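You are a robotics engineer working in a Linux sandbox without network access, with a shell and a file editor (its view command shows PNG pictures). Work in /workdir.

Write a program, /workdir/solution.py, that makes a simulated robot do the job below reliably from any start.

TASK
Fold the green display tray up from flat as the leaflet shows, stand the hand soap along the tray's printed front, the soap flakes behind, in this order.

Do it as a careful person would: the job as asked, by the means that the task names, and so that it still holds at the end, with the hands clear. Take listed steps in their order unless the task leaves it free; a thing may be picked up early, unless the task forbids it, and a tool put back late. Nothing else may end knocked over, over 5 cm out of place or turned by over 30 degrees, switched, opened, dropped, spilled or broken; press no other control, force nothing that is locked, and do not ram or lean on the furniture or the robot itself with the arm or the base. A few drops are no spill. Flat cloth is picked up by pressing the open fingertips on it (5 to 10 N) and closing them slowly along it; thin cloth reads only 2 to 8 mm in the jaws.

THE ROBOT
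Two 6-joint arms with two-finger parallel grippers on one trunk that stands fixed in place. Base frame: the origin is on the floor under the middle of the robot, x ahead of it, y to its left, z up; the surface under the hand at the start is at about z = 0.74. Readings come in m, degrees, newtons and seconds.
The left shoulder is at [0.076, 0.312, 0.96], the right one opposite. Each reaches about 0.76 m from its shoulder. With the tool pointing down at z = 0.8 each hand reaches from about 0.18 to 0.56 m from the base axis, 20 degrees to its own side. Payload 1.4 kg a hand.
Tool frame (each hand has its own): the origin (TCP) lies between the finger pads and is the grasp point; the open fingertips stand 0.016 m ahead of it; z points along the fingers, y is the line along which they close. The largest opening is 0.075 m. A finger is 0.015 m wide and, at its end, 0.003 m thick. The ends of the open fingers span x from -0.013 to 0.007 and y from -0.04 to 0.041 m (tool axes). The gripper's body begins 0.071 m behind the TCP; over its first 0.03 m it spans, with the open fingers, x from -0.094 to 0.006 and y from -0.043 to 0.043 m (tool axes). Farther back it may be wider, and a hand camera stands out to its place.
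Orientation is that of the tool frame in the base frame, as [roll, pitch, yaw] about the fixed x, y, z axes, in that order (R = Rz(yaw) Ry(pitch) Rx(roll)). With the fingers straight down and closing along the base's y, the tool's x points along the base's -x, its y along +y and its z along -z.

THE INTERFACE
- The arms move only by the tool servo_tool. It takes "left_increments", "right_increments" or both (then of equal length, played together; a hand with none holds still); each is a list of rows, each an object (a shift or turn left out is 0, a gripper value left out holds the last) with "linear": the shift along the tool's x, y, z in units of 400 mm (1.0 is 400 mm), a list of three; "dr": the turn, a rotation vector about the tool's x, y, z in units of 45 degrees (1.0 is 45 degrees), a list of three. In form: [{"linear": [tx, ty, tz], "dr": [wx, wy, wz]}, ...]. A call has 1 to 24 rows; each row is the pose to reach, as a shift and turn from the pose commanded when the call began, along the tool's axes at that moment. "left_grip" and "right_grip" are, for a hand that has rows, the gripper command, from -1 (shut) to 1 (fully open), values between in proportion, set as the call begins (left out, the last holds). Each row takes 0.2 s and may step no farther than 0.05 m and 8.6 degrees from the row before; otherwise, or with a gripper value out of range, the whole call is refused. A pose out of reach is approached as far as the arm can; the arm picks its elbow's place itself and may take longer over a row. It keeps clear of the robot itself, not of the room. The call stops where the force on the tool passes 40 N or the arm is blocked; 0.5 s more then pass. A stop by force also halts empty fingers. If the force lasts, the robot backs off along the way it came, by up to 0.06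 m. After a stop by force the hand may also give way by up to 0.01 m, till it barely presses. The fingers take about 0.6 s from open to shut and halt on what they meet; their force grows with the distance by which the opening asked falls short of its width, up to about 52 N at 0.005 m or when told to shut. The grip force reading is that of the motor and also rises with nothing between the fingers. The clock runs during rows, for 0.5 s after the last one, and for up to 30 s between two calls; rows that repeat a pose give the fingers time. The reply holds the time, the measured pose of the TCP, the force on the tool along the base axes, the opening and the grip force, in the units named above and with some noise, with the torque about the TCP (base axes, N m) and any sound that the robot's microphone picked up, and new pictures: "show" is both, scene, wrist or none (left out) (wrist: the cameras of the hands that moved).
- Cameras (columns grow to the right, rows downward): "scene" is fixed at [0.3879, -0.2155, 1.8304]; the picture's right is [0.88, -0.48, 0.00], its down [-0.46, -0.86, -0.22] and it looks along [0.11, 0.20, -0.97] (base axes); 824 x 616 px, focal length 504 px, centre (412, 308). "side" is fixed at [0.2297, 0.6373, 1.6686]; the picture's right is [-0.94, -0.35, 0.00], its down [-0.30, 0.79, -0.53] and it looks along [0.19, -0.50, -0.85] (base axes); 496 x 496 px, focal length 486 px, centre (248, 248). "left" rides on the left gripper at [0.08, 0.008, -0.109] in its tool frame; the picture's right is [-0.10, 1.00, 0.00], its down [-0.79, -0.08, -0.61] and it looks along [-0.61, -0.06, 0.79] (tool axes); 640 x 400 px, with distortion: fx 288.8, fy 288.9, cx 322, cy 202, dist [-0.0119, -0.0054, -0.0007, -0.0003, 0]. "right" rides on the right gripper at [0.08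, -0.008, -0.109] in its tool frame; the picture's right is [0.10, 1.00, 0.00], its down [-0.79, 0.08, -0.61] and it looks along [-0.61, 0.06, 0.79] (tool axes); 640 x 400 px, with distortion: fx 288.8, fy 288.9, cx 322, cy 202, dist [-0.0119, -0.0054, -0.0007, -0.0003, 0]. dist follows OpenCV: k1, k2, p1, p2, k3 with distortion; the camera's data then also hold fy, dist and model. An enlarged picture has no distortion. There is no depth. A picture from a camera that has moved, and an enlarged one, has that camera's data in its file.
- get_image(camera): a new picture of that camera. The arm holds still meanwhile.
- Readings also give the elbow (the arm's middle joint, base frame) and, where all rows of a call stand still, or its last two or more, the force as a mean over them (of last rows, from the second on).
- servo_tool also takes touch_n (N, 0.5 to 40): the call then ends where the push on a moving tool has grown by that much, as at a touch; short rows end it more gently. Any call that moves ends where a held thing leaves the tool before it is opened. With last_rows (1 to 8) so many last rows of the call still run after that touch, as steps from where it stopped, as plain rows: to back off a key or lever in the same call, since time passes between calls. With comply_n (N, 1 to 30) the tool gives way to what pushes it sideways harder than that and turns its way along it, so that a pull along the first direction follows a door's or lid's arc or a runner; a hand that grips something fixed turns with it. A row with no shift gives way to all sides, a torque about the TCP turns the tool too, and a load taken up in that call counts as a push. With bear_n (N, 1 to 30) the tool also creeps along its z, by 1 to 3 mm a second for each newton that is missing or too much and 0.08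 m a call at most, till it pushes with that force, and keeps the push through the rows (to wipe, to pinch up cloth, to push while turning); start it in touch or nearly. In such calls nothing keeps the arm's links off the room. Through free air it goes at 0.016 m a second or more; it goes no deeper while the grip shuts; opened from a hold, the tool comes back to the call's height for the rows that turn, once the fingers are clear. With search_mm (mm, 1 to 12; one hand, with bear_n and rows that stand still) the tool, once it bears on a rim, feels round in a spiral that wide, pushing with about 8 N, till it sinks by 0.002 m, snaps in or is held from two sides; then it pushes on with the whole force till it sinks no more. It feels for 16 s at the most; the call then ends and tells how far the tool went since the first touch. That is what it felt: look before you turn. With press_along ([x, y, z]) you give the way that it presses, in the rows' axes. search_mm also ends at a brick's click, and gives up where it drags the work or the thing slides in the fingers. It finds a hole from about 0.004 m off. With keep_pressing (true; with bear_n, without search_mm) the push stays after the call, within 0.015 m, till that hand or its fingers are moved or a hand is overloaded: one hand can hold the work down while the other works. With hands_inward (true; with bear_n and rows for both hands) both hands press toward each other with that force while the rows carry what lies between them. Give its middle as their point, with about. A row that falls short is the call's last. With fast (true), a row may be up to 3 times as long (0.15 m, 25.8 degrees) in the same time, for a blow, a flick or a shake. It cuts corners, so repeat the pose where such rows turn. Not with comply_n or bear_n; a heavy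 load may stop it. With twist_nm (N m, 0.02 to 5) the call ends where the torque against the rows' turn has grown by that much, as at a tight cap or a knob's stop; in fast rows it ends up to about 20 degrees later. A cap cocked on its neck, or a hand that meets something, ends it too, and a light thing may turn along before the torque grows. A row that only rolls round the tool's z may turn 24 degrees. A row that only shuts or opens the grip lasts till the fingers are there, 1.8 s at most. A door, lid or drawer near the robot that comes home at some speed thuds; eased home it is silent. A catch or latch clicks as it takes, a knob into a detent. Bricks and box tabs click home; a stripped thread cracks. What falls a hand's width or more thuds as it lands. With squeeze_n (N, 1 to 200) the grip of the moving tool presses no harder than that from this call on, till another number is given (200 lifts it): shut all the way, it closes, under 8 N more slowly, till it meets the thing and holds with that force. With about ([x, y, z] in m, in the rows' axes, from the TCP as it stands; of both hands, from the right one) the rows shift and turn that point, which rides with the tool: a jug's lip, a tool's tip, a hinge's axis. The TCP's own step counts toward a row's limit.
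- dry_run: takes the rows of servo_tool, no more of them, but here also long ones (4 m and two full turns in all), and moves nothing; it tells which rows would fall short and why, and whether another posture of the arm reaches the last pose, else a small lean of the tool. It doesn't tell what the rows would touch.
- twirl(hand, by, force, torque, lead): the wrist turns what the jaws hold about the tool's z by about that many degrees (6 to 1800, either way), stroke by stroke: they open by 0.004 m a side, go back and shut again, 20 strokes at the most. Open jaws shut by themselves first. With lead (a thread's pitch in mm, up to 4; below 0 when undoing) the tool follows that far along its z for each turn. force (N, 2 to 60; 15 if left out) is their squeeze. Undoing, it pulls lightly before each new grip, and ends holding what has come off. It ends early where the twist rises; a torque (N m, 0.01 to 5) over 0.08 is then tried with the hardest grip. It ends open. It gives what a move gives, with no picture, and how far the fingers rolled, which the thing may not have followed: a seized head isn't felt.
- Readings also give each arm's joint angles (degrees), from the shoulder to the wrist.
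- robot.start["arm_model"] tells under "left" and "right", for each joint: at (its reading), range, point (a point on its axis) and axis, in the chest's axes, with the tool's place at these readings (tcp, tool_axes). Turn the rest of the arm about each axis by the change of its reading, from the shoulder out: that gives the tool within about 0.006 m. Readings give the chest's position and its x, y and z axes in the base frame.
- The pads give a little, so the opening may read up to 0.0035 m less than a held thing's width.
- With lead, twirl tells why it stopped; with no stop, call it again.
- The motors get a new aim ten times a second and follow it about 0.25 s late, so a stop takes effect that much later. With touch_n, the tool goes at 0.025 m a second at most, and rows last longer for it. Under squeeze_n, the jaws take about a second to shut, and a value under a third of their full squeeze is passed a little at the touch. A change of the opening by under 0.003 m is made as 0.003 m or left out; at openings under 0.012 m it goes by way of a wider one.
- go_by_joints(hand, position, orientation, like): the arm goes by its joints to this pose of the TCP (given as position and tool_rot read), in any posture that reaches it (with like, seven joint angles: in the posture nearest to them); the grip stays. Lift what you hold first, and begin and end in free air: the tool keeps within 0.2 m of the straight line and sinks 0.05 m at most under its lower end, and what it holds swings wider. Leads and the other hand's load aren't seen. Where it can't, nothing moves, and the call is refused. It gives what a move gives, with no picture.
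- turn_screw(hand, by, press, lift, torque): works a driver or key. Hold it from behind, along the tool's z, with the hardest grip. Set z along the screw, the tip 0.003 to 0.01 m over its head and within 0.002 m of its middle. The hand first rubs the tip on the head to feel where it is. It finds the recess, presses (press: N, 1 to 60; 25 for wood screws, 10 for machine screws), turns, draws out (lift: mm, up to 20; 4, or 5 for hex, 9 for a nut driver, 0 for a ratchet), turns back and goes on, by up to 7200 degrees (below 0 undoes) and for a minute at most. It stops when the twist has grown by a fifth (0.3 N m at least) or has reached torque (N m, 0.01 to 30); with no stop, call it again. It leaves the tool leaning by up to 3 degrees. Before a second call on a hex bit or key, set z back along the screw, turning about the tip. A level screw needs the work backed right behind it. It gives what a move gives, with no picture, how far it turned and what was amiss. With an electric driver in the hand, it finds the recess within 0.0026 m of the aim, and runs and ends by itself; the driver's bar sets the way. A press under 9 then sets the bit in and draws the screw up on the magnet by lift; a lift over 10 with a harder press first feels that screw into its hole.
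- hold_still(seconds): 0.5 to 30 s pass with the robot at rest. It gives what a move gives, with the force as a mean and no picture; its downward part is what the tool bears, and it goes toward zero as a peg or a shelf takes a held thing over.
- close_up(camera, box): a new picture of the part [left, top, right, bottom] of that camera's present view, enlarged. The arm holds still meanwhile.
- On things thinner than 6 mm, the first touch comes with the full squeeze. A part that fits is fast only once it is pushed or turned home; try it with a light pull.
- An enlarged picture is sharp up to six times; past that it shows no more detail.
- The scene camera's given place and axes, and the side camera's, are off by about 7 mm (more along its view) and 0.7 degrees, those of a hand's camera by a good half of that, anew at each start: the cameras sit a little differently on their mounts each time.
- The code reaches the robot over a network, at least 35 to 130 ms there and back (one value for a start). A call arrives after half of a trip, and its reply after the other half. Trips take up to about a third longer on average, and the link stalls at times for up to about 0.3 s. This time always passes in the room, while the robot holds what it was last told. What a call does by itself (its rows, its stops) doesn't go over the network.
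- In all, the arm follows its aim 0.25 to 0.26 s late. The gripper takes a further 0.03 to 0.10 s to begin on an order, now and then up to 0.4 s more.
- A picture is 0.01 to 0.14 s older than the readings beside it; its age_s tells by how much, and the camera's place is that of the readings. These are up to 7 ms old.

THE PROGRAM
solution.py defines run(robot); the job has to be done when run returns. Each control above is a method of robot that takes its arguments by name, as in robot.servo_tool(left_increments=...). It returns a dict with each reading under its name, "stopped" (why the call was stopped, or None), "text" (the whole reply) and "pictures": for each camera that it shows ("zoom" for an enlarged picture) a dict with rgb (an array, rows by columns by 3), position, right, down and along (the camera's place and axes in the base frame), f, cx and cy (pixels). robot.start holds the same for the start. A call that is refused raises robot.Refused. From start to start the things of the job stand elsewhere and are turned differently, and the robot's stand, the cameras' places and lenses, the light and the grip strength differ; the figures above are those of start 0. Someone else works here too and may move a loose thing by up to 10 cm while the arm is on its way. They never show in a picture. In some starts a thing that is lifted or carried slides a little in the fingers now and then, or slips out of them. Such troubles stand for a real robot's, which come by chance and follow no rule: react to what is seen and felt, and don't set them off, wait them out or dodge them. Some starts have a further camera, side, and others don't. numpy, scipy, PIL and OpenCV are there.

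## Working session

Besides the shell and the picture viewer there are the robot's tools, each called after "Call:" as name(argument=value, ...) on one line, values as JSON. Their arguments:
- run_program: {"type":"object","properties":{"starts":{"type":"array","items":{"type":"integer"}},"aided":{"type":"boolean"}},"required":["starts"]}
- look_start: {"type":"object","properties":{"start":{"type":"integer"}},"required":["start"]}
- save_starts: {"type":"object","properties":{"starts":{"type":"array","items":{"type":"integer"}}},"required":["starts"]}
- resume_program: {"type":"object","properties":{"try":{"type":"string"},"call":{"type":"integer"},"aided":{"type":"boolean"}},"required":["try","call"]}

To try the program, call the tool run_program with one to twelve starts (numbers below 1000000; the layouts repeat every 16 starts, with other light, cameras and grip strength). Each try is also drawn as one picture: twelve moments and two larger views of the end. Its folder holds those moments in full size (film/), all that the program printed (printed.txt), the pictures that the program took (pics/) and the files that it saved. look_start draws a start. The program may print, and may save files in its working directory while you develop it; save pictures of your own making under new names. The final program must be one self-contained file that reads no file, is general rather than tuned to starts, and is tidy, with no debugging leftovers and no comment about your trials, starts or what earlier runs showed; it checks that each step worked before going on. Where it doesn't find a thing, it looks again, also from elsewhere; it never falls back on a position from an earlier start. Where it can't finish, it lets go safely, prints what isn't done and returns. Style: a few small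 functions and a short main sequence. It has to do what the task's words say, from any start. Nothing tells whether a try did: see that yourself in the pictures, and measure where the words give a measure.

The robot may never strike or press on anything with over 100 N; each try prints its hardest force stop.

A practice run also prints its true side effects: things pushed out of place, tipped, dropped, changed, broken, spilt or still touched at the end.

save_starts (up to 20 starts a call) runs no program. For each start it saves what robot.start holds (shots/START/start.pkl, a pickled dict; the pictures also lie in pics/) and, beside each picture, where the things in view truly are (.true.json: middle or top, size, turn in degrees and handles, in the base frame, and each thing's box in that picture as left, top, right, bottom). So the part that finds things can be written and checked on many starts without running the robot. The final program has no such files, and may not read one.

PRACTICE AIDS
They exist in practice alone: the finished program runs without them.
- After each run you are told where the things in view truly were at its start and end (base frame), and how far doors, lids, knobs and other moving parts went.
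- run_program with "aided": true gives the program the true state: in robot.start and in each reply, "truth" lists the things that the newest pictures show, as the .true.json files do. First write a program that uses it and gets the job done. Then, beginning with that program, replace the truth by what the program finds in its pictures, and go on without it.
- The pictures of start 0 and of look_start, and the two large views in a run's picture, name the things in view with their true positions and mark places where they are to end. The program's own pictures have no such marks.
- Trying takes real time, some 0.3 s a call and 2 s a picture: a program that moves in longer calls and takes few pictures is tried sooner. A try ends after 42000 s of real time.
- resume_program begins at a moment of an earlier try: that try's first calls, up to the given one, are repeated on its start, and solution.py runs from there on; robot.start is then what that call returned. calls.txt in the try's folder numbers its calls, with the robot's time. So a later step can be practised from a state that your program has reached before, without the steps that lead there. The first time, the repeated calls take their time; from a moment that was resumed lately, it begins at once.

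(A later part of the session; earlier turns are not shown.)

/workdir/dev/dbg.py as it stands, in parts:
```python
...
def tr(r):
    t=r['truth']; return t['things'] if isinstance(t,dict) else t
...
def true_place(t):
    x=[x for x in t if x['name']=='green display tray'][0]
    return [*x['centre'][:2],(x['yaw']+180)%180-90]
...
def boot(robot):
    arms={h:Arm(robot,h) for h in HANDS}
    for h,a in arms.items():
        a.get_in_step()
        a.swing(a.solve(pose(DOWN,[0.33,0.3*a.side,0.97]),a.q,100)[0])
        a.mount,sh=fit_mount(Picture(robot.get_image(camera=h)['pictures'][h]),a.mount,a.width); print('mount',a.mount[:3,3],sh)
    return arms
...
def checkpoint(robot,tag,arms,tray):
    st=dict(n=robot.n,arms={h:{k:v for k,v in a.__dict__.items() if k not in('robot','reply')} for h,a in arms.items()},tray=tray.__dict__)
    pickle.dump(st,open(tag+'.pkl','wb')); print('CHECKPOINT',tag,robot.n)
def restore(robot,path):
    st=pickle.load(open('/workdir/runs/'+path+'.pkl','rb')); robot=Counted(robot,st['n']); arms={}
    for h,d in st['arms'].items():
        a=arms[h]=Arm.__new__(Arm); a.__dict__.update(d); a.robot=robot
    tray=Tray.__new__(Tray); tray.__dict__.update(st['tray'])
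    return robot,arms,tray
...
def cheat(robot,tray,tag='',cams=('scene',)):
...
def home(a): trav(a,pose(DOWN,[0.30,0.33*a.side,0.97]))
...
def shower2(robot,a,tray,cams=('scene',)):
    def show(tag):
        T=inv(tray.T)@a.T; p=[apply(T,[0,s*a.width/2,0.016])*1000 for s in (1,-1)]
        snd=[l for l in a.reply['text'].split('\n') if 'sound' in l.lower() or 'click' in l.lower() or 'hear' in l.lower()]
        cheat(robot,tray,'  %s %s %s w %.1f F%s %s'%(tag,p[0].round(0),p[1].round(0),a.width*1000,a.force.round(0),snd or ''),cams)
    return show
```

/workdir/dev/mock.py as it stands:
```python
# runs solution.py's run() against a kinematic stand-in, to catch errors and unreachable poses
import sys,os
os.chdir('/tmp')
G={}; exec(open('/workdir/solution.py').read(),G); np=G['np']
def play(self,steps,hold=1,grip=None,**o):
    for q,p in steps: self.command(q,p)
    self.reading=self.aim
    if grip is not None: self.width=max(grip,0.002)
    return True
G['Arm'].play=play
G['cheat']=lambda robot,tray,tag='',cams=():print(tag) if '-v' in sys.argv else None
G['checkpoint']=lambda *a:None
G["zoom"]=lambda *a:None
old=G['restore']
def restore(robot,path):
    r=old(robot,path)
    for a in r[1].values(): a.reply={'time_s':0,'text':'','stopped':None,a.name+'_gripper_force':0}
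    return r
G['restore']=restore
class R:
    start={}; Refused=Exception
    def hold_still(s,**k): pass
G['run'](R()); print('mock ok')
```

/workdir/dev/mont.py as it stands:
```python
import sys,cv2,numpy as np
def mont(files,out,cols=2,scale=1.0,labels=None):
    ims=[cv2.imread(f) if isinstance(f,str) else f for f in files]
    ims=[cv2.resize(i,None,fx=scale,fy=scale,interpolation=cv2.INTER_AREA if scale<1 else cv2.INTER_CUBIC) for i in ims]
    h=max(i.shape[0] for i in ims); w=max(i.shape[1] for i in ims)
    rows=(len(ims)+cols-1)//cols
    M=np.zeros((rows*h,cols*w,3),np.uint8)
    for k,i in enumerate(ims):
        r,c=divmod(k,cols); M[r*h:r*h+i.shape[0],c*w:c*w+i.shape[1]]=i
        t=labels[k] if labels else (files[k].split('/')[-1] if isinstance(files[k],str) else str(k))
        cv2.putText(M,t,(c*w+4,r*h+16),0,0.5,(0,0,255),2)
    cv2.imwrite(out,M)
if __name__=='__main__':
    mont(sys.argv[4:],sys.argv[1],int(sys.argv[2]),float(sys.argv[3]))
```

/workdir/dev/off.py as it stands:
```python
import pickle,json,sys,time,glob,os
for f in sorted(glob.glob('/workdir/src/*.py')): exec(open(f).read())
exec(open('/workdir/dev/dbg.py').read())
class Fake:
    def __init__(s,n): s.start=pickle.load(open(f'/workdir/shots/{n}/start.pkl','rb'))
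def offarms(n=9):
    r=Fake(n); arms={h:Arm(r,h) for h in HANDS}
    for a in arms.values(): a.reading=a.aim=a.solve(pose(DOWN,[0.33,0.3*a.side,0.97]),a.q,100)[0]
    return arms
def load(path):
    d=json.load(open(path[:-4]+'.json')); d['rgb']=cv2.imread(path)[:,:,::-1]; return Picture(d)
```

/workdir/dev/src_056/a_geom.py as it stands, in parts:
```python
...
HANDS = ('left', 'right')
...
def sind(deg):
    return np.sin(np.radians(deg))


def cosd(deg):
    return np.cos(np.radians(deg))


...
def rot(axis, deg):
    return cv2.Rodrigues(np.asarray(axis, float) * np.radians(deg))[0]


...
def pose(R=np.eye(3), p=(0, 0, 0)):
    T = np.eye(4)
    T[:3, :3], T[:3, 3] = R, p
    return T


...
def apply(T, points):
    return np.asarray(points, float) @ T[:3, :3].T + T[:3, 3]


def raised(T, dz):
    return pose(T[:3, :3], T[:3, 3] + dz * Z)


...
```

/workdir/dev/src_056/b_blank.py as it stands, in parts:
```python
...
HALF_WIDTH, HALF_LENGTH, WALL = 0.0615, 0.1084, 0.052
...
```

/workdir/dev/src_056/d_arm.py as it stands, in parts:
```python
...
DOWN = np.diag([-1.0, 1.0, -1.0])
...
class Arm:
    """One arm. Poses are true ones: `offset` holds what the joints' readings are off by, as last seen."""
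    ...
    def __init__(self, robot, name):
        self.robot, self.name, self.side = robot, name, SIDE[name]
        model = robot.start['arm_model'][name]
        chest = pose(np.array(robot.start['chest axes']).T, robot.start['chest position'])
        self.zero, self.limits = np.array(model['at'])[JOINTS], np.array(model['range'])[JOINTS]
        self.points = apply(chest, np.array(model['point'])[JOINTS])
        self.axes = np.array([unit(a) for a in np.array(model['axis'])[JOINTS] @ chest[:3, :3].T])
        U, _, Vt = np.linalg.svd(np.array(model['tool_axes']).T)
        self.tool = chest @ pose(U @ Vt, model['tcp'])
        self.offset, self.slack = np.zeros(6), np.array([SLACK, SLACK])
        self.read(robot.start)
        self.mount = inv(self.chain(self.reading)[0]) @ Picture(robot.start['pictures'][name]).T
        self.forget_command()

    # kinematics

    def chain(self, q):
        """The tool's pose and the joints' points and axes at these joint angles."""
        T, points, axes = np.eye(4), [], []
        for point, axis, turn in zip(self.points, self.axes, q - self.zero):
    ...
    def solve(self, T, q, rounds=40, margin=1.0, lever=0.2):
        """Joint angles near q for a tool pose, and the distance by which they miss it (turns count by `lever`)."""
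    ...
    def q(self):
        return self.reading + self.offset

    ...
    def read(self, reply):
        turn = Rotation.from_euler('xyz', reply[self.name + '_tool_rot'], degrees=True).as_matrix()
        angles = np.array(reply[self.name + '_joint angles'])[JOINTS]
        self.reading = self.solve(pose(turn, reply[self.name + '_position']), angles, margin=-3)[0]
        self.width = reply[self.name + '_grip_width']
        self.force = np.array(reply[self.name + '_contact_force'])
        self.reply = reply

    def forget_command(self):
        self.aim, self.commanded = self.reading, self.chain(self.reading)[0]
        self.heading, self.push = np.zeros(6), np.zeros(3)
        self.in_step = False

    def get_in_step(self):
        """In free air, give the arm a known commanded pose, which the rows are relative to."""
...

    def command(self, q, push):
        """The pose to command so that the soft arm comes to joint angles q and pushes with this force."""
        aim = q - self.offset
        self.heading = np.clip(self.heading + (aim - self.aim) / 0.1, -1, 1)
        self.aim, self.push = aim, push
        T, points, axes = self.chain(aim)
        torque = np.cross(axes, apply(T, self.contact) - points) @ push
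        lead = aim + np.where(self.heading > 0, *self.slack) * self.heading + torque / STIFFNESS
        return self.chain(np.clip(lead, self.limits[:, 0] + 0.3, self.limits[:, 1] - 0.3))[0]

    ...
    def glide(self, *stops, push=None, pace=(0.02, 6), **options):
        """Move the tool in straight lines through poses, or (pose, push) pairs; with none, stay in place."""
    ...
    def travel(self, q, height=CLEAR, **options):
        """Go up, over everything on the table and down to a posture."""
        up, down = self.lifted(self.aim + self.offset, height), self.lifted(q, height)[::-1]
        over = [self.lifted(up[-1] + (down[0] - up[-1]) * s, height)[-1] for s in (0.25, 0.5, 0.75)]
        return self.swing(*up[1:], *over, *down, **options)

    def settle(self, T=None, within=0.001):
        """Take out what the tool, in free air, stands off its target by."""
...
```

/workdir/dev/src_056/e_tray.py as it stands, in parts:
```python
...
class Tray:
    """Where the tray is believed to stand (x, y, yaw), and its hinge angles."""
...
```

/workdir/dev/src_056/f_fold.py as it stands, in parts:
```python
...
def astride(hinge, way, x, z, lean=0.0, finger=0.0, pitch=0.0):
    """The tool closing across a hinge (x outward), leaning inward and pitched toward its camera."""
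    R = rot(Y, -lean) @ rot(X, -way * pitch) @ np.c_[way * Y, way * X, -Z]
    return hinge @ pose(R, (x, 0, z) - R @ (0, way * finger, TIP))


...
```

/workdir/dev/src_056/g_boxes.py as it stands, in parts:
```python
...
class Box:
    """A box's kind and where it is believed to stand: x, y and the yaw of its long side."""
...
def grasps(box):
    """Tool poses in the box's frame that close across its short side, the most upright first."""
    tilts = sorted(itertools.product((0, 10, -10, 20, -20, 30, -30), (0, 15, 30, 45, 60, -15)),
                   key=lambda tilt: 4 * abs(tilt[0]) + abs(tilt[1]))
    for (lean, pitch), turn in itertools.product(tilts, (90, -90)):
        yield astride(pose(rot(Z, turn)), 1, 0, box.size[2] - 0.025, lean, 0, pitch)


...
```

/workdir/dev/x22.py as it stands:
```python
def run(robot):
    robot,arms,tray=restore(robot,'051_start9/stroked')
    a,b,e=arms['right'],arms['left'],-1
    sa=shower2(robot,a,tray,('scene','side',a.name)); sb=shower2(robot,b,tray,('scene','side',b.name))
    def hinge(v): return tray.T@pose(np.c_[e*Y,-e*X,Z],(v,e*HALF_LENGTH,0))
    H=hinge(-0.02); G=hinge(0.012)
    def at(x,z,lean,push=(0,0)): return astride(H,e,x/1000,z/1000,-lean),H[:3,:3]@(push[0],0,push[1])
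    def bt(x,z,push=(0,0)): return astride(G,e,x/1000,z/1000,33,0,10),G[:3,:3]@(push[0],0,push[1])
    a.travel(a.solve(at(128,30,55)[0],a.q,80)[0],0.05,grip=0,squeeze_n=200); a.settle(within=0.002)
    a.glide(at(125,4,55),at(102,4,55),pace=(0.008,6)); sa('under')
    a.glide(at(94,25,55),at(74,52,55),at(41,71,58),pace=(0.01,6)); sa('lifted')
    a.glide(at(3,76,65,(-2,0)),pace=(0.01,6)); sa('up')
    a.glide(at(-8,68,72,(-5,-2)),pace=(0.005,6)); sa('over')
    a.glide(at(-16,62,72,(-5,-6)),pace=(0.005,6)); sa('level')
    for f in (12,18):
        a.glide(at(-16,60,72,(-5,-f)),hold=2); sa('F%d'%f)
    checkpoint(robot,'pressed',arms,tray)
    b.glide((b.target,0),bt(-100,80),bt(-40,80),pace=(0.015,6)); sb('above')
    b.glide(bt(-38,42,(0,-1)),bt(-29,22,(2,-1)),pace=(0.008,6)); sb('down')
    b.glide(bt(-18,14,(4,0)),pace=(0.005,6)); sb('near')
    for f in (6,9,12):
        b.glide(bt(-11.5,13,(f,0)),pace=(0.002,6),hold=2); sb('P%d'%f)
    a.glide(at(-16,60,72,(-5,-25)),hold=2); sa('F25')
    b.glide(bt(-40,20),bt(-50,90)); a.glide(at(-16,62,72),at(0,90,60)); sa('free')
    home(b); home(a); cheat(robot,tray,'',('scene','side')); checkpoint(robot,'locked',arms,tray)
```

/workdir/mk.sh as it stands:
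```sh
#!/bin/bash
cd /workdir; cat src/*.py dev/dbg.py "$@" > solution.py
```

Call:
resume_program(try="051_start9", call=324, aided=true)

```text
start 9: the program ran to its end; ended at 630 s after 67 calls; force stops 0; side effects: none; picture: runs/057_start9/film.png
truly, at the start (base frame, m): green display tray middle [0.363, 0.035, 0.741], turned -83.0 degrees; hand soap box middle [0.301, 0.449, 0.78], turned 45.0 degrees; hand soap box middle [0.436, 0.372, 0.78], turned 161.0 degrees; hand soap box middle [0.543, 0.295, 0.78], turned -22.0 degrees; soap flakes box middle [0.421, -0.271, 0.802], turned 110.0 degrees; soap flakes box middle [0.526, -0.168, 0.802], turned -174.0 degrees; green display tray right inner wall middle [0.386, -0.158, 0.741], turned to 0.0 degrees (shut 90.0, open 0.0); green display tray left inner wall middle [0.341, 0.227, 0.741], turned to 0.0 degrees (shut 90.0, open 0.0); green display tray right wall top middle [0.383, -0.129, 0.741], turned to 0.0 degrees (shut 90.0, open 0.0); green display tray right front ear middle [0.293, -0.107, 0.741], turned to 0.0 degrees (shut 90.0, open 0.0); green display tray left wall top middle [0.344, 0.198, 0.741], turned to 0.0 degrees (shut 90.0, open 0.0); green display tray right outer wall middle [0.379, -0.1, 0.741], turned to 0.0 degrees (shut 90.0, open 0.0); green display tray left outer wall middle [0.348, 0.169, 0.741], turned to 0.0 degrees (shut 90.0, open 0.0)
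truly, at the end (base frame, m): green display tray middle [0.377, -0.007, 0.742], turned -92.0 degrees; hand soap box middle [0.273, 0.579, 0.78], turned 20.0 degrees; hand soap box middle [0.398, 0.562, 0.78], turned -159.0 degrees; hand soap box middle [0.542, 0.294, 0.78], turned -22.0 degrees; soap flakes box middle [0.301, -0.54, 0.802], turned -31.0 degrees; soap flakes box middle [0.437, -0.471, 0.802], turned 149.0 degrees; green display tray right inner wall middle [0.369, -0.2, 0.75], turned to 16.5 degrees (shut 90.0, open 0.0); green display tray left inner wall middle [0.385, 0.187, 0.741], turned to 0.0 degrees (shut 90.0, open 0.0); green display tray right wall top middle [0.37, -0.172, 0.743], turned to -0.0 degrees (shut 90.0, open 0.0); green display tray left wall top middle [0.384, 0.158, 0.742], turned to 0.0 degrees (shut 90.0, open 0.0); green display tray right front ear middle [0.335, -0.111, 0.77], turned to 87.6 degrees (shut 90.0, open 0.0); green display tray right outer wall middle [0.371, -0.142, 0.742], turned to 1.0 degrees (shut 90.0, open 0.0); green display tray left front ear middle [0.344, 0.102, 0.77], turned to 85.3 degrees (shut 90.0, open 0.0); green display tray left outer wall middle [0.383, 0.128, 0.742], turned to -0.0 degrees (shut 90.0, open 0.0); green display tray right back ear middle [0.41, -0.115, 0.77], turned to 86.4 degrees (shut 90.0, open 0.0); green display tray left back ear middle [0.419, 0.097, 0.77], turned to 88.7 degrees (shut 90.0, open 0.0)
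truly, parts that move: green display tray right inner wall turns from 90 (shut) to 0 (open) degrees: 0 at the start, 0 to 16.7 on the way, 16.5 at the end; green display tray left inner wall turns from 90 (shut) to 0 (open) degrees: 0 at the start, 0 to 0 on the way, 0 at the end; green display tray right wall top turns from 90 (shut) to 0 (open) degrees: 0 at the start, 0 to 0.3 on the way, -0 at the end; green display tray right front ear turns from 90 (shut) to 0 (open) degrees: 0 at the start, 0 to 89.8 on the way, 87.6 at the end; green display tray left wall top turns from 90 (shut) to 0 (open) degrees: 0 at the start, 0 to 0 on the way, 0 at the end; green display tray right outer wall turns from 90 (shut) to 0 (open) degrees: 0 at the start, 0 to 1.1 on the way, 1 at the end; green display tray left outer wall turns from 90 (shut) to 0 (open) degrees: 0 at the start, 0 to 0.1 on the way, -0 at the end; green display tray front wall turns from 90 (shut) to 0 (open) degrees: 82.9 at the start, 82.9 to 92.3 on the way, 83 at the end
stop right stopped in row 4 (right hand): the arm was blocked (hand on something outside); the commanded pose is now the measured one []
  under [ -18. -235.   24.] [ -18. -235.   24.] w 0.0 F[ 0. -0. -0.]  [0.38, -0.006] -92.0 BW=84 FW=83 LBE=89 LFE=85 RBE=86 RFE=88 RIW=16
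  lifted [ -19. -150.   72.] [ -19. -150.   72.] w 0.0 F[ 4. -2. -3.]  [0.38, -0.007] -92.0 BW=84 FW=83 LBE=89 LFE=85 RBE=86 RFE=88 RIW=16
  up [ -23. -108.   76.] [ -23. -108.   76.] w 0.0 F[ 0. -2.  4.]  [0.38, -0.007] -92.0 BW=84 FW=83 LBE=89 LFE=85 RBE=86 RFE=88 RIW=16
  over [-25. -95.  61.] [-25. -95.  61.] w 0.0 F[-0. -2.  3.]  [0.38, -0.007] -92.0 BW=84 FW=83 LBE=89 LFE=85 RBE=86 RFE=88 RIW=16
  level [-23. -90.  45.] [-23. -90.  45.] w 0.0 F[ 1. -3.  4.]  [0.38, -0.007] -92.0 BW=84 FW=86 LBE=89 LFE=85 RBE=86 RFE=90 RIW=16
  F12 [-19. -91.  38.] [-19. -91.  38.] w 0.0 F[ 0. -1. 11.]  [0.379, -0.007] -92.0 BW=84 FW=92 LBE=89 LFE=85 RBE=86 RFE=89 RIW=16
  F18 [-18. -91.  37.] [-18. -91.  37.] w 0.0 F[ 2. -3. 16.]  [0.379, -0.007] -92.0 BW=84 FW=92 LBE=89 LFE=85 RBE=86 RFE=89 RIW=16
CHECKPOINT pressed 354
  above [ 38. -81. 178.] [ 38. -81. 178.] w 0.0 F[-6.  4. -1.]  [0.379, -0.007] -92.0 BW=84 FW=92 LBE=89 LFE=85 RBE=86 RFE=89 RIW=16
  down [  41. -113.  127.] [  41. -113.  127.] w 0.0 F[-5.  5.  1.]  [0.379, -0.007] -92.0 BW=84 FW=92 LBE=89 LFE=85 RBE=86 RFE=89 RIW=16
  near [  47. -135.  139.] [  47. -135.  139.] w 0.0 F[-5.  6.  2.]  [0.379, -0.007] -92.0 BW=84 FW=92 LBE=89 LFE=85 RBE=86 RFE=89 RIW=16
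  P6 [  43. -148.  148.] [  43. -148.  148.] w 0.0 F[-5.  6.  1.]  [0.379, -0.007] -92.0 BW=84 FW=92 LBE=89 LFE=85 RBE=86 RFE=89 RIW=16
  P9 [  39. -159.  158.] [  39. -159.  158.] w 0.0 F[-4.  5.  1.]  [0.379, -0.007] -92.0 BW=84 FW=92 LBE=89 LFE=85 RBE=86 RFE=89 RIW=16
  P12 [  36. -172.  173.] [  36. -172.  173.] w 0.0 F[-6.  4.  1.]  [0.379, -0.007] -92.0 BW=84 FW=92 LBE=89 LFE=85 RBE=86 RFE=89 RIW=16
  F25 [-18. -91.  35.] [-18. -91.  35.] w 0.0 F[ 1. -2. 22.]  [0.379, -0.007] -92.0 BW=84 FW=92 LBE=89 LFE=85 RBE=86 RFE=89 RIW=16
  free [ -15. -105.   97.] [ -15. -105.   97.] w 0.0 F[ 0.  2. -3.]  [0.377, -0.007] -92.0 BW=84 FW=83 LBE=89 LFE=85 RBE=86 RFE=88 RIW=16
 [0.377, -0.007] -92.0 FW=83 LBE=89 LFE=85 RBE=86 RFE=88 RIW=16
CHECKPOINT locked 391
```

```bash
cd /workdir; ls runs/057_start9/pics | head -8; python3 dev/mont.py v/a.png 2 0.8 $(ls runs/057_start9/pics/*scene.png | head -1) $(ls runs/057_start9/pics/*side.png | head -1)
```

```text
378_right.json
378_right.png
382_scene.json
382_scene.png
383_side.json
383_side.png
384_right.json
384_right.png
```

View /workdir/v/a.png

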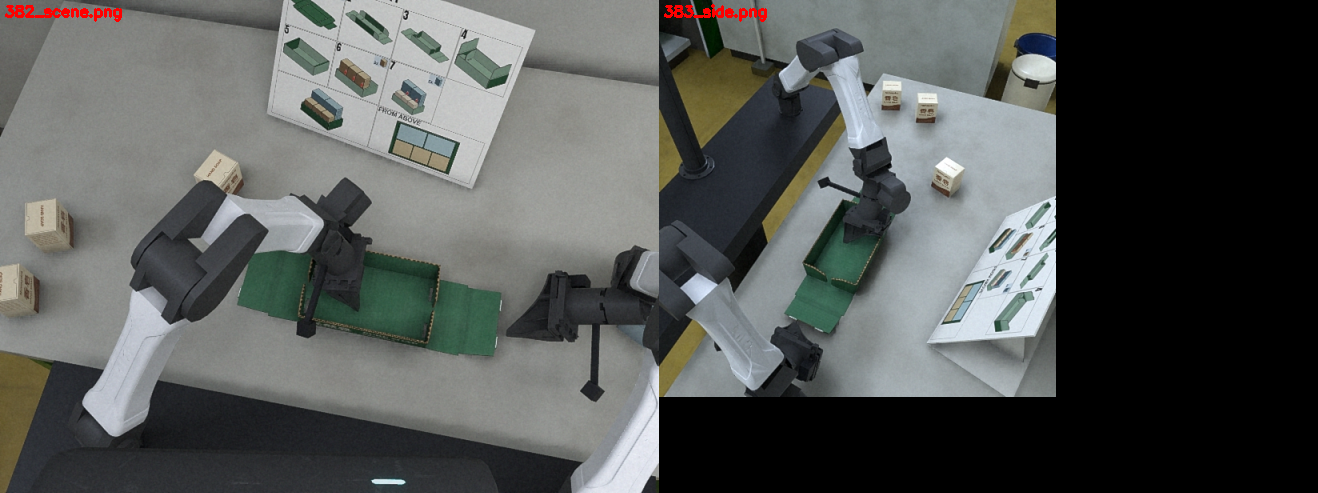

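```bash
cd /workdir; python3 - <<'E'
import re
p='src/d_arm.py'; s=open(p).read()
s=s.replace("""                self.forget_command()
                return False
""","""                self.forget_command()
                if self.reply['stopped']:
                    self.other.push_again(self.reply)
                else:
                    self.get_in_step()
                return False
""")
s=s.replace("""    def command(self, q, push):
""","""    def push_again(self, reply):
        \"\"\"A stop of either arm slackens both: go on pushing as before.\"\"\"
        T, push = self.target, self.push
        self.read(reply)
        self.forget_command()
        if push.any():
            self.glide((T, push))

    def command(self, q, push):
""")
open(p,'w').write(s)
p='dev/dbg.py'; s=open(p).read()
s=s.replace("if k not in('robot','reply')","if k not in('robot','reply','other')")
s=s.replace("    tray=Tray.__new__(Tray)","    arms['left'].other,arms['right'].other=arms['right'],arms['left']\n    tray=Tray.__new__(Tray)")
s=s.replace("    arms={h:Arm(robot,h) for h in HANDS}\n","    arms={h:Arm(robot,h) for h in HANDS}\n    arms['left'].other,arms['right'].other=arms['right'],arms['left']\n")
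open(p,'w').write(s)
p='dev/x22.py'; s=open(p).read()
s=s.replace("at(128,30,55)","at(128,30,44)").replace("at(125,4,55),at(102,4,55)","at(125,4,44),at(103,4,44)").replace("at(94,25,55),at(74,52,55),at(41,71,58)","at(96,25,44),at(76,52,46),at(41,71,54)")
open(p,'w').write(s)
E
./mk.sh dev/x22.py; python3 dev/mock.py
```

```text
mock ok
```

Call:
resume_program(try="051_start9", call=324, aided=true)

```text
start 9: the program ran to its end; ended at 630 s after 66 calls; force stops 0; side effects: none; picture: runs/058_start9/film.png
truly, at the start (base frame, m): green display tray middle [0.363, 0.035, 0.741], turned -83.0 degrees; hand soap box middle [0.301, 0.449, 0.78], turned 45.0 degrees; hand soap box middle [0.436, 0.372, 0.78], turned 161.0 degrees; hand soap box middle [0.543, 0.295, 0.78], turned -22.0 degrees; soap flakes box middle [0.421, -0.271, 0.802], turned 110.0 degrees; soap flakes box middle [0.526, -0.168, 0.802], turned -174.0 degrees; green display tray right inner wall middle [0.386, -0.158, 0.741], turned to 0.0 degrees (shut 90.0, open 0.0); green display tray left inner wall middle [0.341, 0.227, 0.741], turned to 0.0 degrees (shut 90.0, open 0.0); green display tray right wall top middle [0.383, -0.129, 0.741], turned to 0.0 degrees (shut 90.0, open 0.0); green display tray right front ear middle [0.293, -0.107, 0.741], turned to 0.0 degrees (shut 90.0, open 0.0); green display tray left wall top middle [0.344, 0.198, 0.741], turned to 0.0 degrees (shut 90.0, open 0.0); green display tray right outer wall middle [0.379, -0.1, 0.741], turned to 0.0 degrees (shut 90.0, open 0.0); green display tray left outer wall middle [0.348, 0.169, 0.741], turned to 0.0 degrees (shut 90.0, open 0.0)
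truly, at the end (base frame, m): green display tray middle [0.381, -0.005, 0.741], turned -92.0 degrees; hand soap box middle [0.273, 0.579, 0.78], turned 20.0 degrees; hand soap box middle [0.398, 0.562, 0.78], turned -159.0 degrees; hand soap box middle [0.542, 0.294, 0.78], turned -22.0 degrees; soap flakes box middle [0.301, -0.54, 0.802], turned -31.0 degrees; soap flakes box middle [0.434, -0.467, 0.802], turned 149.0 degrees; green display tray right wall top middle [0.376, -0.145, 0.786], turned to 57.4 degrees (shut 90.0, open 0.0); green display tray right inner wall middle [0.376, -0.124, 0.805], turned to 34.7 degrees (shut 90.0, open 0.0); green display tray left inner wall middle [0.389, 0.189, 0.742], turned to 0.0 degrees (shut 90.0, open 0.0); green display tray right outer wall middle [0.376, -0.13, 0.762], turned to 51.2 degrees (shut 90.0, open 0.0); green display tray right front ear middle [0.339, -0.11, 0.77], turned to 87.6 degrees (shut 90.0, open 0.0); green display tray left wall top middle [0.388, 0.159, 0.742], turned to 0.0 degrees (shut 90.0, open 0.0); green display tray left front ear middle [0.348, 0.103, 0.77], turned to 85.4 degrees (shut 90.0, open 0.0); green display tray right back ear middle [0.414, -0.113, 0.769], turned to 86.4 degrees (shut 90.0, open 0.0); green display tray left outer wall middle [0.387, 0.13, 0.742], turned to 0.1 degrees (shut 90.0, open 0.0); green display tray left back ear middle [0.423, 0.099, 0.769], turned to 88.6 degrees (shut 90.0, open 0.0)
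truly, parts that move: green display tray right inner wall turns from 90 (shut) to 0 (open) degrees: 0 at the start, 0 to 66 on the way, 34.7 at the end; green display tray left inner wall turns from 90 (shut) to 0 (open) degrees: 0 at the start, 0 to 0 on the way, 0 at the end; green display tray right wall top turns from 90 (shut) to 0 (open) degrees: 0 at the start, 0 to 97.8 on the way, 57.4 at the end; green display tray right front ear turns from 90 (shut) to 0 (open) degrees: 0 at the start, 0 to 98.4 on the way, 87.6 at the end; green display tray left wall top turns from 90 (shut) to 0 (open) degrees: 0 at the start, 0 to 0 on the way, 0 at the end; green display tray right outer wall turns from 90 (shut) to 0 (open) degrees: 0 at the start, 0 to 91.3 on the way, 51.2 at the end; green display tray left outer wall turns from 90 (shut) to 0 (open) degrees: 0 at the start, 0 to 0.1 on the way, 0.1 at the end; green display tray front wall turns from 90 (shut) to 0 (open) degrees: 82.9 at the start, 82.6 to 86 on the way, 82.9 at the end
  under [ -20. -216.    4.] [ -20. -216.    4.] w 0.0 F[ 3. -6. -4.]  [0.38, -0.006] -92.0 BW=84 FW=83 LBE=89 LFE=85 RBE=86 RFE=88 RIW=19
  lifted [ -19. -154.   68.] [ -19. -154.   68.] w 0.0 F[ 5. -5. -3.]  [0.38, -0.006] -92.0 BW=84 FW=83 LBE=89 LFE=85 RBE=86 RFE=88 RIW=29 ROW=47 RWT=9
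  up [ -21. -110.   77.] [ -21. -110.   77.] w 0.0 F[ 0. -2.  4.]  [0.38, -0.006] -92.0 BW=84 FW=83 LBE=89 LFE=85 RBE=88 RFE=88 RIW=25 ROW=81 RWT=6
  over [-24. -98.  71.] [-24. -98.  71.] w 0.0 F[ 0. -4.  5.]  [0.38, -0.006] -92.0 BW=84 FW=83 LBE=89 LFE=85 RBE=93 RFE=92 RIW=28 ROW=91 RWT=10
  level [-23. -88.  59.] [-23. -88.  59.] w 0.0 F[ 1. -3.  8.]  [0.38, -0.006] -92.0 BW=84 FW=83 LBE=89 LFE=85 RBE=100 RFE=98 RIW=37 ROW=91 RWT=42
  F12 [-23. -87.  51.] [-23. -87.  51.] w 0.0 F[-1.  0. 13.]  [0.38, -0.006] -92.0 BW=84 FW=83 LBE=89 LFE=85 RBE=90 RFE=91 RIW=26 ROW=90 RWT=71
  F18 [-22. -88.  48.] [-22. -88.  48.] w 0.0 F[ 1.  0. 18.]  [0.38, -0.006] -92.0 BW=84 FW=84 LBE=89 LFE=85 RBE=90 RFE=91 RIW=24 ROW=90 RWT=78
CHECKPOINT pressed 353
  above [ 15. -71.  83.] [ 15. -71.  83.] w 0.0 F[-5.  6.  1.]  [0.38, -0.006] -92.0 BW=84 FW=84 LBE=89 LFE=85 RBE=90 RFE=91 RIW=19 ROW=90 RWT=85
  down [ 12. -82.  27.] [ 12. -82.  27.] w 0.0 F[-6.  8.  3.]  [0.38, -0.006] -92.0 BW=85 FW=85 LBE=89 LFE=85 RFE=91 RIW=53 ROW=90 RWT=92
  near [ 13. -93.  23.] [ 13. -93.  23.] w 0.0 F[-7. 12.  5.]  [0.38, -0.007] -92.0 BW=85 FW=85 LBE=89 LFE=85 RFE=90 RIW=66 ROW=90 RWT=94
  P6 [ 13. -93.  23.] [ 13. -93.  23.] w 0.0 F[-6. 16.  7.]  [0.38, -0.007] -92.0 BW=86 FW=86 LBE=89 LFE=85 RFE=90 RIW=64 ROW=89 RWT=96
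  P9 [ 13. -95.  24.] [ 13. -95.  24.] w 0.0 F[-8. 18.  5.]  [0.381, -0.008] -92.0 BW=86 FW=86 LBE=89 LFE=85 RFE=89 RIW=63 ROW=89 RWT=97
  P12 [ 12. -96.  24.] [ 12. -96.  24.] w 0.0 F[-4. 19.  4.]  [0.381, -0.009] -92.0 BW=86 FW=86 LBE=89 LFE=85 RFE=89 RIW=63 ROW=89 RWT=97
  F25 [-23. -87.  45.] [-23. -87.  45.] w 0.0 F[-0. -2. 25.]  [0.381, -0.009] -92.0 BW=86 FW=86 LBE=89 LFE=85 RFE=89 RIW=62 ROW=89 RWT=98
  free [ -19. -103.   94.] [ -19. -103.   94.] w 0.0 F[-1.  1. -2.]  [0.381, -0.005] -92.0 BW=84 FW=83 LBE=89 LFE=85 RBE=86 RFE=88 RIW=35 ROW=51 RWT=57
 [0.381, -0.005] -92.0 LBE=89 LFE=85 RBE=86 RFE=88 RIW=35 ROW=51 RWT=57
CHECKPOINT locked 390
```

```bash
cd /workdir; cat > dev/x23.py <<'E'
def run(robot):
    robot,arms,tray=restore(robot,'051_start9/stroked')
    a,b,e=arms['right'],arms['left'],-1
    sa=shower2(robot,a,tray,('scene','side',a.name)); sb=shower2(robot,b,tray,('scene','side',b.name))
    def hinge(v): return tray.T@pose(np.c_[e*Y,-e*X,Z],(v,e*HALF_LENGTH,0))
    G=hinge(-0.02)
    def at(x,z,lean,push=(0,0),v=0.028): H=hinge(v); return astride(H,e,x/1000,z/1000,-lean),H[:3,:3]@(push[0],0,push[1])
    def bt(x,z,w,push=(0,0),lean=0): return astride(G,e,x/1000,z/1000,lean,w/2000,35),G[:3,:3]@(push[0],0,push[1])
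    a.travel(a.solve(at(128,30,44,v=0)[0],a.q,80)[0],0.05,grip=0,squeeze_n=200); a.settle(within=0.002)
    a.glide(at(125,4,44,v=0),at(103,4,44,v=0),pace=(0.008,6))
    a.glide(at(96,25,44,v=0),at(76,52,46,v=0.01),at(41,71,54,v=0.02),at(3,76,65,(-2,0)),pace=(0.01,6))
    a.glide(at(-8,68,72,(-5,-2)),at(-13,62,72,(-5,-6)),at(-13,58,72,(-4,-16)),pace=(0.005,6),hold=2); sa('pressed')
    checkpoint(robot,'pressed',arms,tray)
    b.glide((b.target,0),(raised(b.target,0.07),0),bt(-25,95,45,lean=10),bt(10,80,45),pace=(0.015,6),grip=0.045); b.settle(within=0.002); sb('above')
    b.glide(bt(10,40,45,(0,-2)),bt(8,22,45,(0,-3)),pace=(0.008,6)); sb('down')
    a.glide(push=H0(hinge(0),(-3,-10)))
    b.glide(bt(4,14,28,(0,-2)),grip=0.028,pace=(0.004,6),hold=2); sb('28')
    b.glide(bt(2,12,18,(0,-2)),grip=0.018,pace=(0.004,6),hold=2); sb('18')
    a.glide(push=H0(hinge(0),(-3,-16)))
    for w in (15,12,0):
        b.glide(bt(1.5,12,max(w,9),(0,-1)),grip=w/1000,hold=3); sb('%d'%w)
    a.glide(at(-13,62,72),at(0,90,60)); sa('free')
    b.glide(bt(10,14,30),grip=0.03,hold=2); b.glide(bt(10,80,30)); sb('free')
    home(a); home(b); cheat(robot,tray,'',('scene','side')); checkpoint(robot,'locked',arms,tray)
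def H0(H,p): return H[:3,:3]@(p[0],0,p[1])
E
./mk.sh dev/x23.py; python3 dev/mock.py
```

```text
mock ok
```

Call:
resume_program(try="051_start9", call=324, aided=true)

```text
start 9: the program ran to its end; ended at 634 s after 54 calls; force stops 0; side effects: none; picture: runs/059_start9/film.png
truly, at the start (base frame, m): green display tray middle [0.363, 0.035, 0.741], turned -83.0 degrees; hand soap box middle [0.301, 0.449, 0.78], turned 45.0 degrees; hand soap box middle [0.436, 0.372, 0.78], turned 161.0 degrees; hand soap box middle [0.543, 0.295, 0.78], turned -22.0 degrees; soap flakes box middle [0.421, -0.271, 0.802], turned 110.0 degrees; soap flakes box middle [0.526, -0.168, 0.802], turned -174.0 degrees; green display tray right inner wall middle [0.386, -0.158, 0.741], turned to 0.0 degrees (shut 90.0, open 0.0); green display tray left inner wall middle [0.341, 0.227, 0.741], turned to 0.0 degrees (shut 90.0, open 0.0); green display tray right wall top middle [0.383, -0.129, 0.741], turned to 0.0 degrees (shut 90.0, open 0.0); green display tray right front ear middle [0.293, -0.107, 0.741], turned to 0.0 degrees (shut 90.0, open 0.0); green display tray left wall top middle [0.344, 0.198, 0.741], turned to 0.0 degrees (shut 90.0, open 0.0); green display tray right outer wall middle [0.379, -0.1, 0.741], turned to 0.0 degrees (shut 90.0, open 0.0); green display tray left outer wall middle [0.348, 0.169, 0.741], turned to 0.0 degrees (shut 90.0, open 0.0)
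truly, at the end (base frame, m): green display tray middle [0.381, -0.004, 0.741], turned -93.0 degrees; hand soap box middle [0.273, 0.579, 0.78], turned 20.0 degrees; hand soap box middle [0.398, 0.562, 0.78], turned -159.0 degrees; hand soap box middle [0.542, 0.294, 0.78], turned -22.0 degrees; soap flakes box middle [0.301, -0.54, 0.802], turned -31.0 degrees; soap flakes box middle [0.434, -0.467, 0.802], turned 149.0 degrees; green display tray left inner wall middle [0.391, 0.19, 0.742], turned to -0.0 degrees (shut 90.0, open 0.0); green display tray right wall top middle [0.375, -0.109, 0.795], turned to 83.9 degrees (shut 90.0, open 0.0); green display tray left wall top middle [0.389, 0.16, 0.742], turned to -0.1 degrees (shut 90.0, open 0.0); green display tray right front ear middle [0.339, -0.107, 0.768], turned to 89.5 degrees (shut 90.0, open 0.0); green display tray right outer wall middle [0.375, -0.113, 0.768], turned to 89.5 degrees (shut 90.0, open 0.0); green display tray right inner wall middle [0.375, -0.105, 0.769], turned to 95.3 degrees (shut 90.0, open 0.0); green display tray left front ear middle [0.351, 0.105, 0.768], turned to 85.4 degrees (shut 90.0, open 0.0); green display tray left outer wall middle [0.388, 0.131, 0.742], turned to 0.2 degrees (shut 90.0, open 0.0); green display tray left back ear middle [0.422, 0.099, 0.768], turned to 88.5 degrees (shut 90.0, open 0.0); green display tray front wall middle [0.318, -0.001, 0.768], turned to 87.2 degrees (shut 90.0, open 0.0)
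truly, parts that move: green display tray right inner wall turns from 90 (shut) to 0 (open) degrees: 0 at the start, 0 to 98 on the way, 95.3 at the end; green display tray left inner wall turns from 90 (shut) to 0 (open) degrees: 0 at the start, 0 to 0 on the way, -0 at the end; green display tray right wall top turns from 90 (shut) to 0 (open) degrees: 0 at the start, 0 to 92.1 on the way, 83.9 at the end; green display tray right front ear turns from 90 (shut) to 0 (open) degrees: 0 at the start, 0 to 89.5 on the way, 89.5 at the end; green display tray left wall top turns from 90 (shut) to 0 (open) degrees: 0 at the start, -0.1 to 0 on the way, -0.1 at the end; green display tray right outer wall turns from 90 (shut) to 0 (open) degrees: 0 at the start, 0 to 89.7 on the way, 89.5 at the end; green display tray left outer wall turns from 90 (shut) to 0 (open) degrees: 0 at the start, 0 to 0.3 on the way, 0.2 at the end; green display tray front wall turns from 90 (shut) to 0 (open) degrees: 82.9 at the start, 82.9 to 87.2 on the way, 87.2 at the end
  pressed [ 25. -90.  48.] [ 25. -90.  48.] w 0.0 F[-3.  1. 17.]  [0.38, -0.006] -92.0 BW=84 FW=83 LBE=89 LFE=85 RBE=89 RFE=89 RIW=24 ROW=86 RWT=82
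CHECKPOINT pressed 331
  above [-20. -73.  82.] [ -20. -119.   82.] w 45.4 F[-2.  6.  2.]  [0.38, -0.006] -92.0 BW=83 FW=83 LBE=89 LFE=85 RBE=89 RFE=89 RIW=21 ROW=86 RWT=85
  down [-22. -68.  13.] [ -22. -113.   12.] w 45.4 F[-0.  1.  4.]  [0.38, -0.006] -92.0 BW=85 FW=84 LBE=89 LFE=85 RFE=89 RIW=49 ROW=88 RWT=91
stop left stopped in row 3 (left hand): the held thing left the tool; the commanded pose is now the measured one []
  28 [-23. -82.  10.] [ -23. -111.   10.] w 28.8 F[-1.  0.  1.]  [0.381, -0.004] -93.0 BW=85 FW=85 LBE=89 LFE=85 RFE=89 RIW=67 ROW=89 RWT=92
  18 [-23. -93.  10.] [ -23. -112.   10.] w 19.8 F[-4.  7.  6.]  [0.382, -0.003] -93.0 BW=85 FW=85 LBE=88 LFE=85 RFE=89 RIW=89 ROW=89 RWT=79
  15 [-23. -96.  10.] [ -23. -112.   10.] w 16.3 F[-4.  7.  4.]  [0.382, -0.003] -94.0 BW=85 FW=84 LBE=88 LFE=85 RFE=89 RIW=98 ROW=89 RWT=74
stop left stopped in row 4 (left hand): the held thing left the tool; the commanded pose is now the measured one []
  12 [ -21. -103.   11.] [ -21. -114.   11.] w 11.5 F[ 0. -0.  1.] ['heard: click, click'] [0.381, -0.004] -94.0 BW=88 FW=87 LBE=88 LFE=85 RFE=90 RIW=96 ROW=90 RWT=83
  0 [ -19. -104.   11.] [ -19. -113.   11.] w 8.6 F[-1.  1.  1.]  [0.38, -0.004] -93.0 BW=88 FW=87 LBE=88 LFE=85 RFE=90 RIW=96 ROW=90 RWT=84
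  free [  33. -107.   92.] [  33. -107.   92.] w 0.0 F[-0.  2. -2.]  [0.381, -0.004] -93.0 BW=88 FW=87 LBE=88 LFE=85 RFE=90 RIW=96 ROW=90 RWT=84
  free [-20. -90.  77.] [ -19. -119.   77.] w 29.4 F[-0.  1. -4.]  [0.381, -0.004] -93.0 BW=88 FW=87 LBE=88 LFE=85 RFE=90 RIW=95 ROW=90 RWT=84
 [0.381, -0.004] -93.0 BW=88 FW=87 LBE=88 LFE=85 RFE=90 RIW=95 ROW=90 RWT=84
CHECKPOINT locked 378
```

```bash
cd /workdir; ls runs/*/pics/*zoom*.png | head -20; python3 -c "
import json;d=json.load(open('shots/0/pics/'+sorted(__import__('os').listdir('shots/0/pics'))[0]));print(d)"; ls shots/0/pics; python3 - <<'E'
import json,glob
d=json.load(open(glob.glob('/workdir/shots/4/pics/*scene.true.json')[0]))
print(type(d), d.keys() if isinstance(d,dict) else '')
for t in (d['things'] if isinstance(d,dict) else d):
    if 'now' not in t: print(t)
E
```

```text
runs/002_start8/pics/001_zoom.png
runs/002_start8/pics/002_zoom.png
runs/002_start8/pics/003_zoom.png
runs/002_start8/pics/004_zoom.png
runs/002_start8/pics/005_zoom.png
runs/002_start8/pics/006_zoom.png
runs/003_start9/pics/002_zoom.png
runs/003_start9/pics/004_zoom.png
runs/003_start9/pics/007_zoom.png
runs/003_start9/pics/012_zoom.png
runs/004_start9/pics/004_zoom.png
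runs/004_start9/pics/006_zoom.png
runs/004_start9/pics/010_zoom.png
runs/004_start9/pics/016_zoom.png
runs/005_start9/pics/005_zoom.png
runs/005_start9/pics/008_zoom.png
runs/005_start9/pics/012_zoom.png
runs/005_start9/pics/018_zoom.png
runs/015_start4/pics/013_zoom.png
runs/015_start4/pics/016_zoom.png
{'position': [0.2412, 0.5368, 1.0623], 'right': [0.0852, 0.9962, 0.0162], 'down': [0.7867, -0.0773, 0.6125], 'along': [0.6115, -0.0394, -0.7903], 'f': 288.8, 'cx': 322.0, 'cy': 202.0, 'fy': 288.9, 'dist': [-0.0119, -0.0054, -0.0007, -0.0003, 0], 'model': 'radial', 'age_s': 0.034}
000_left.json
000_left.png
000_left.true.json
000_right.json
000_right.png
000_right.true.json
000_scene.json
000_scene.png
000_scene.true.json
000_side.json
000_side.png
000_side.true.json
<class 'dict'> dict_keys(['time_s', 'things'])
{'name': 'green display tray', 'centre': [0.468, 0.003, 0.741], 'size': [0.216, 0.123, 0.003], 'yaw': -97.0, 'tilt': 0, 'foot_top_z': [0.74, 0.743], 'box': [409, 328, 544, 410]}
{'name': 'hand soap box', 'centre': [0.301, 0.236, 0.78], 'size': [0.062, 0.052, 0.08], 'yaw': 67.0, 'tilt': 0, 'foot_top_z': [0.74, 0.82], 'box': [569, 218, 623, 267]}
{'name': 'hand soap box', 'centre': [0.482, 0.288, 0.78], 'size': [0.062, 0.052, 0.08], 'yaw': 35.0, 'tilt': 0, 'foot_top_z': [0.74, 0.82], 'box': [621, 314, 688, 370]}
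{'name': 'hand soap box', 'centre': [0.284, 0.132, 0.78], 'size': [0.062, 0.052, 0.08], 'yaw': 69.0, 'tilt': 0, 'foot_top_z': [0.74, 0.82], 'box': [508, 231, 555, 268]}
{'name': 'soap flakes box', 'centre': [0.365, -0.47, 0.802], 'size': [0.094, 0.056, 0.125], 'yaw': -25.0, 'tilt': 0, 'foot_top_z': [0.74, 0.865], 'box': [129, 313, 210, 390]}
{'name': 'soap flakes box', 'centre': [0.481, -0.441, 0.802], 'size': [0.094, 0.056, 0.125], 'yaw': -108.0, 'tilt': 0, 'foot_top_z': [0.74, 0.865], 'box': [149, 399, 242, 446]}
```

```bash
cd /workdir; python3 dev/mont.py v/a.png 3 0.62 runs/002_start8/pics/00[1-6]_zoom.png
```

```text
(no output)
```

View /workdir/v/a.png

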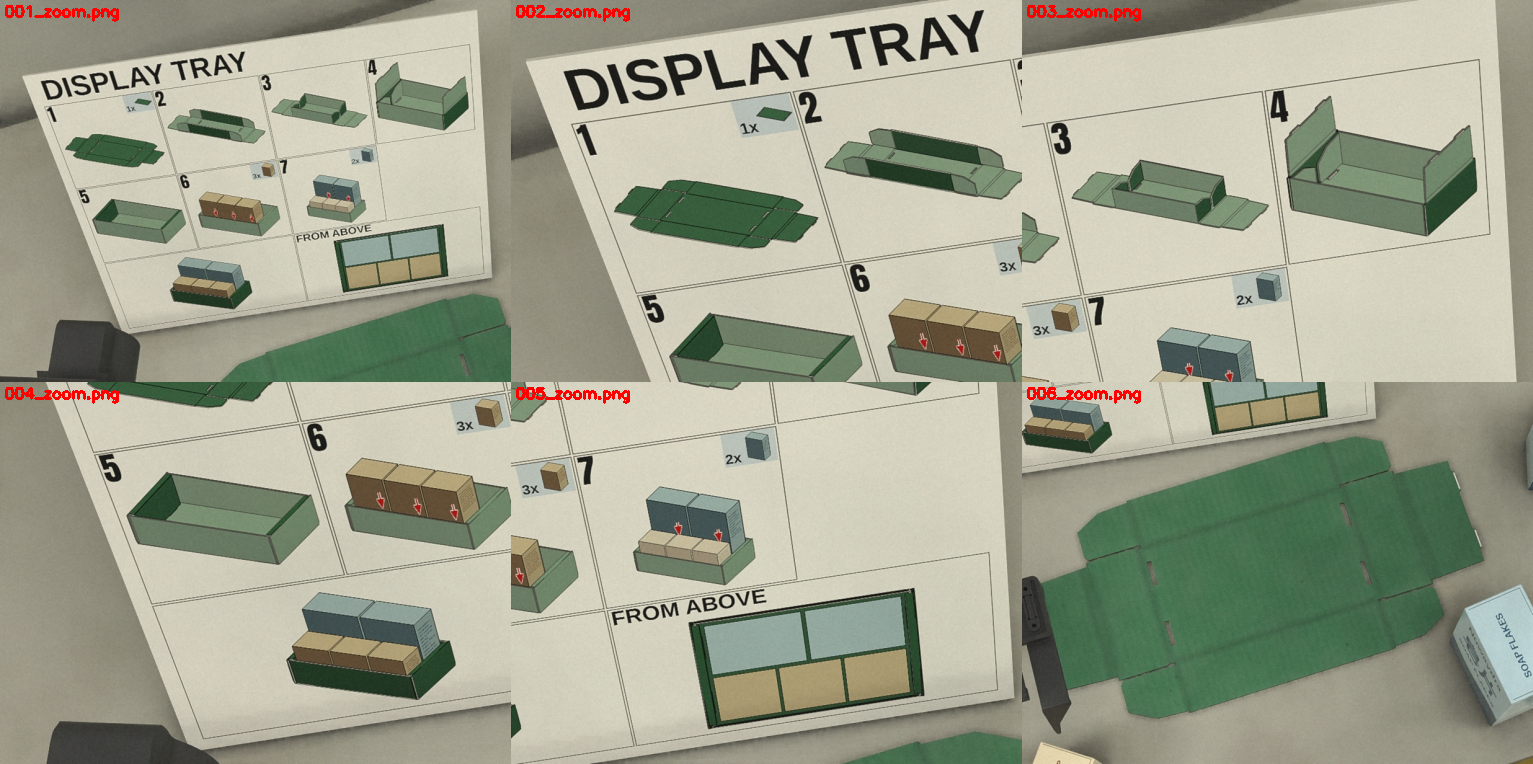

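```bash
cd /workdir; cat > dev/x24.py <<'E'
def viewing(point,facing,tilt,distance):
    f=np.array([cosd(facing),sind(facing),0]); R=rot(np.cross(Z,f),tilt-18)@np.c_[f,np.cross(f,Z),-Z]
    return pose(R,point+distance*(sind(tilt)*f+cosd(tilt)*Z)-R@(0.08,0,-0.109))
def run(robot):
    arms={h:Arm(robot,h) for h in HANDS}; arms['left'].other,arms['right'].other=arms['right'],arms['left']
    D=dict(start={k:v for k,v in robot.start.items() if k!='truth'},views=[])
    def shot(tag,cam,**k):
        r=robot.get_image(camera=cam); a=arms.get(cam)
        D['views'].append(dict(tag=tag,cam=cam,pic=r['pictures'][cam],truth=tr(r),reading=a and a.reading,width=a and a.width,heading=a and a.heading,**k)); return r
    def aside(a): a.travel(np.array([75*a.side,20,100,60,90,0.]),0.21)
    for a in arms.values(): a.get_in_step(); aside(a); print(a.T[:3,3]); shot('aside',a.name)
    t=tr(shot('scene','scene'))
    if 'side' in robot.start['pictures']: shot('scene','side')
    tray=Tray(true_place(t)); c=tray.T[:3,3]
    boxes=[Box('soap' if 'hand' in x['name'] else 'flakes',[*x['centre'][:2],x['yaw']]) for x in t if x['name'].endswith('box')]
    for a in arms.values():
        s=a.side
        for facing,tilt,d,dy in ((100,45,0.4,0),(140,40,0.4,0.03),(170,22,0.34,0.08),(100,22,0.33,0.08),(60,35,0.38,0.05)):
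            T=viewing(c+s*dy*Y,facing*s,tilt,d); q,m=a.solve(T,a.solve(pose(DOWN,[0.33,0.25*s,0.95]),a.q,100)[0],100,margin=3,lever=0.05)
            T=a.chain(q)[0]; print(a.name,facing,q.round(0),round(m,3),T[:3,3])
            if T[2,3]<0.92 or T[0,3]>0.52: continue
            a.travel(q,0.19); shot('tray',a.name)
        for b in boxes:
            if (b.place[1]>0)!=(s>0): continue
            for g in grasps(b):
                T=b.T@g; q,m=a.solve(raised(T,0.085 if b.kind=='flakes' else 0.12),a.solve(pose(DOWN,[0.33,0.25*s,0.95]),a.q,100)[0],80,margin=3)
                if m<1e-3 and apply(a.chain(q)[0],-0.185*Z)[0]>0.2:
                    a.travel(q); shot('over',a.name,box=b.place)
                    a.glide(raised(T,0.05)); shot('near',a.name,box=b.place); break
        aside(a)
    pickle.dump(D,open('data.pkl','wb'))
E
./mk.sh dev/x24.py; python3 - <<'E'
exec(open('/workdir/dev/off.py').read())
arms=offarms()
for a in arms.values():
    T,p,_=a.chain(np.array([75*a.side,20,100,60,90,0.])); print(T.round(2),p.round(2))
E
```

```text
[[-0.26  0.97 -0.    0.14]
 [ 0.97  0.26  0.    0.  ]
 [ 0.    0.   -1.    0.9 ]
 [ 0.    0.    0.    1.  ]] [[ 0.06  0.3   0.92]
 [ 0.07  0.28  0.96]
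 [ 0.09  0.19  1.21]
 [ 0.15 -0.04  1.14]
 [ 0.16 -0.08  1.06]
 [ 0.15 -0.04  1.03]]
[[-0.26  0.97  0.    0.14]
 [ 0.97  0.26  0.   -0.6 ]
 [ 0.    0.   -1.    0.9 ]
 [ 0.    0.    0.    1.  ]] [[ 0.06 -0.3   0.92]
 [ 0.07 -0.32  0.96]
 [ 0.09 -0.41  1.21]
 [ 0.15 -0.64  1.14]
 [ 0.16 -0.68  1.06]
 [ 0.15 -0.64  1.03]]
```

```bash
cd /workdir; sed -i 's/np.array(\[75\*a.side,20,100,60,90,0.\])/np.array([-75,20,82,78,90,0.])/' dev/x24.py; ./mk.sh dev/x24.py
```

```text
(no output)
```

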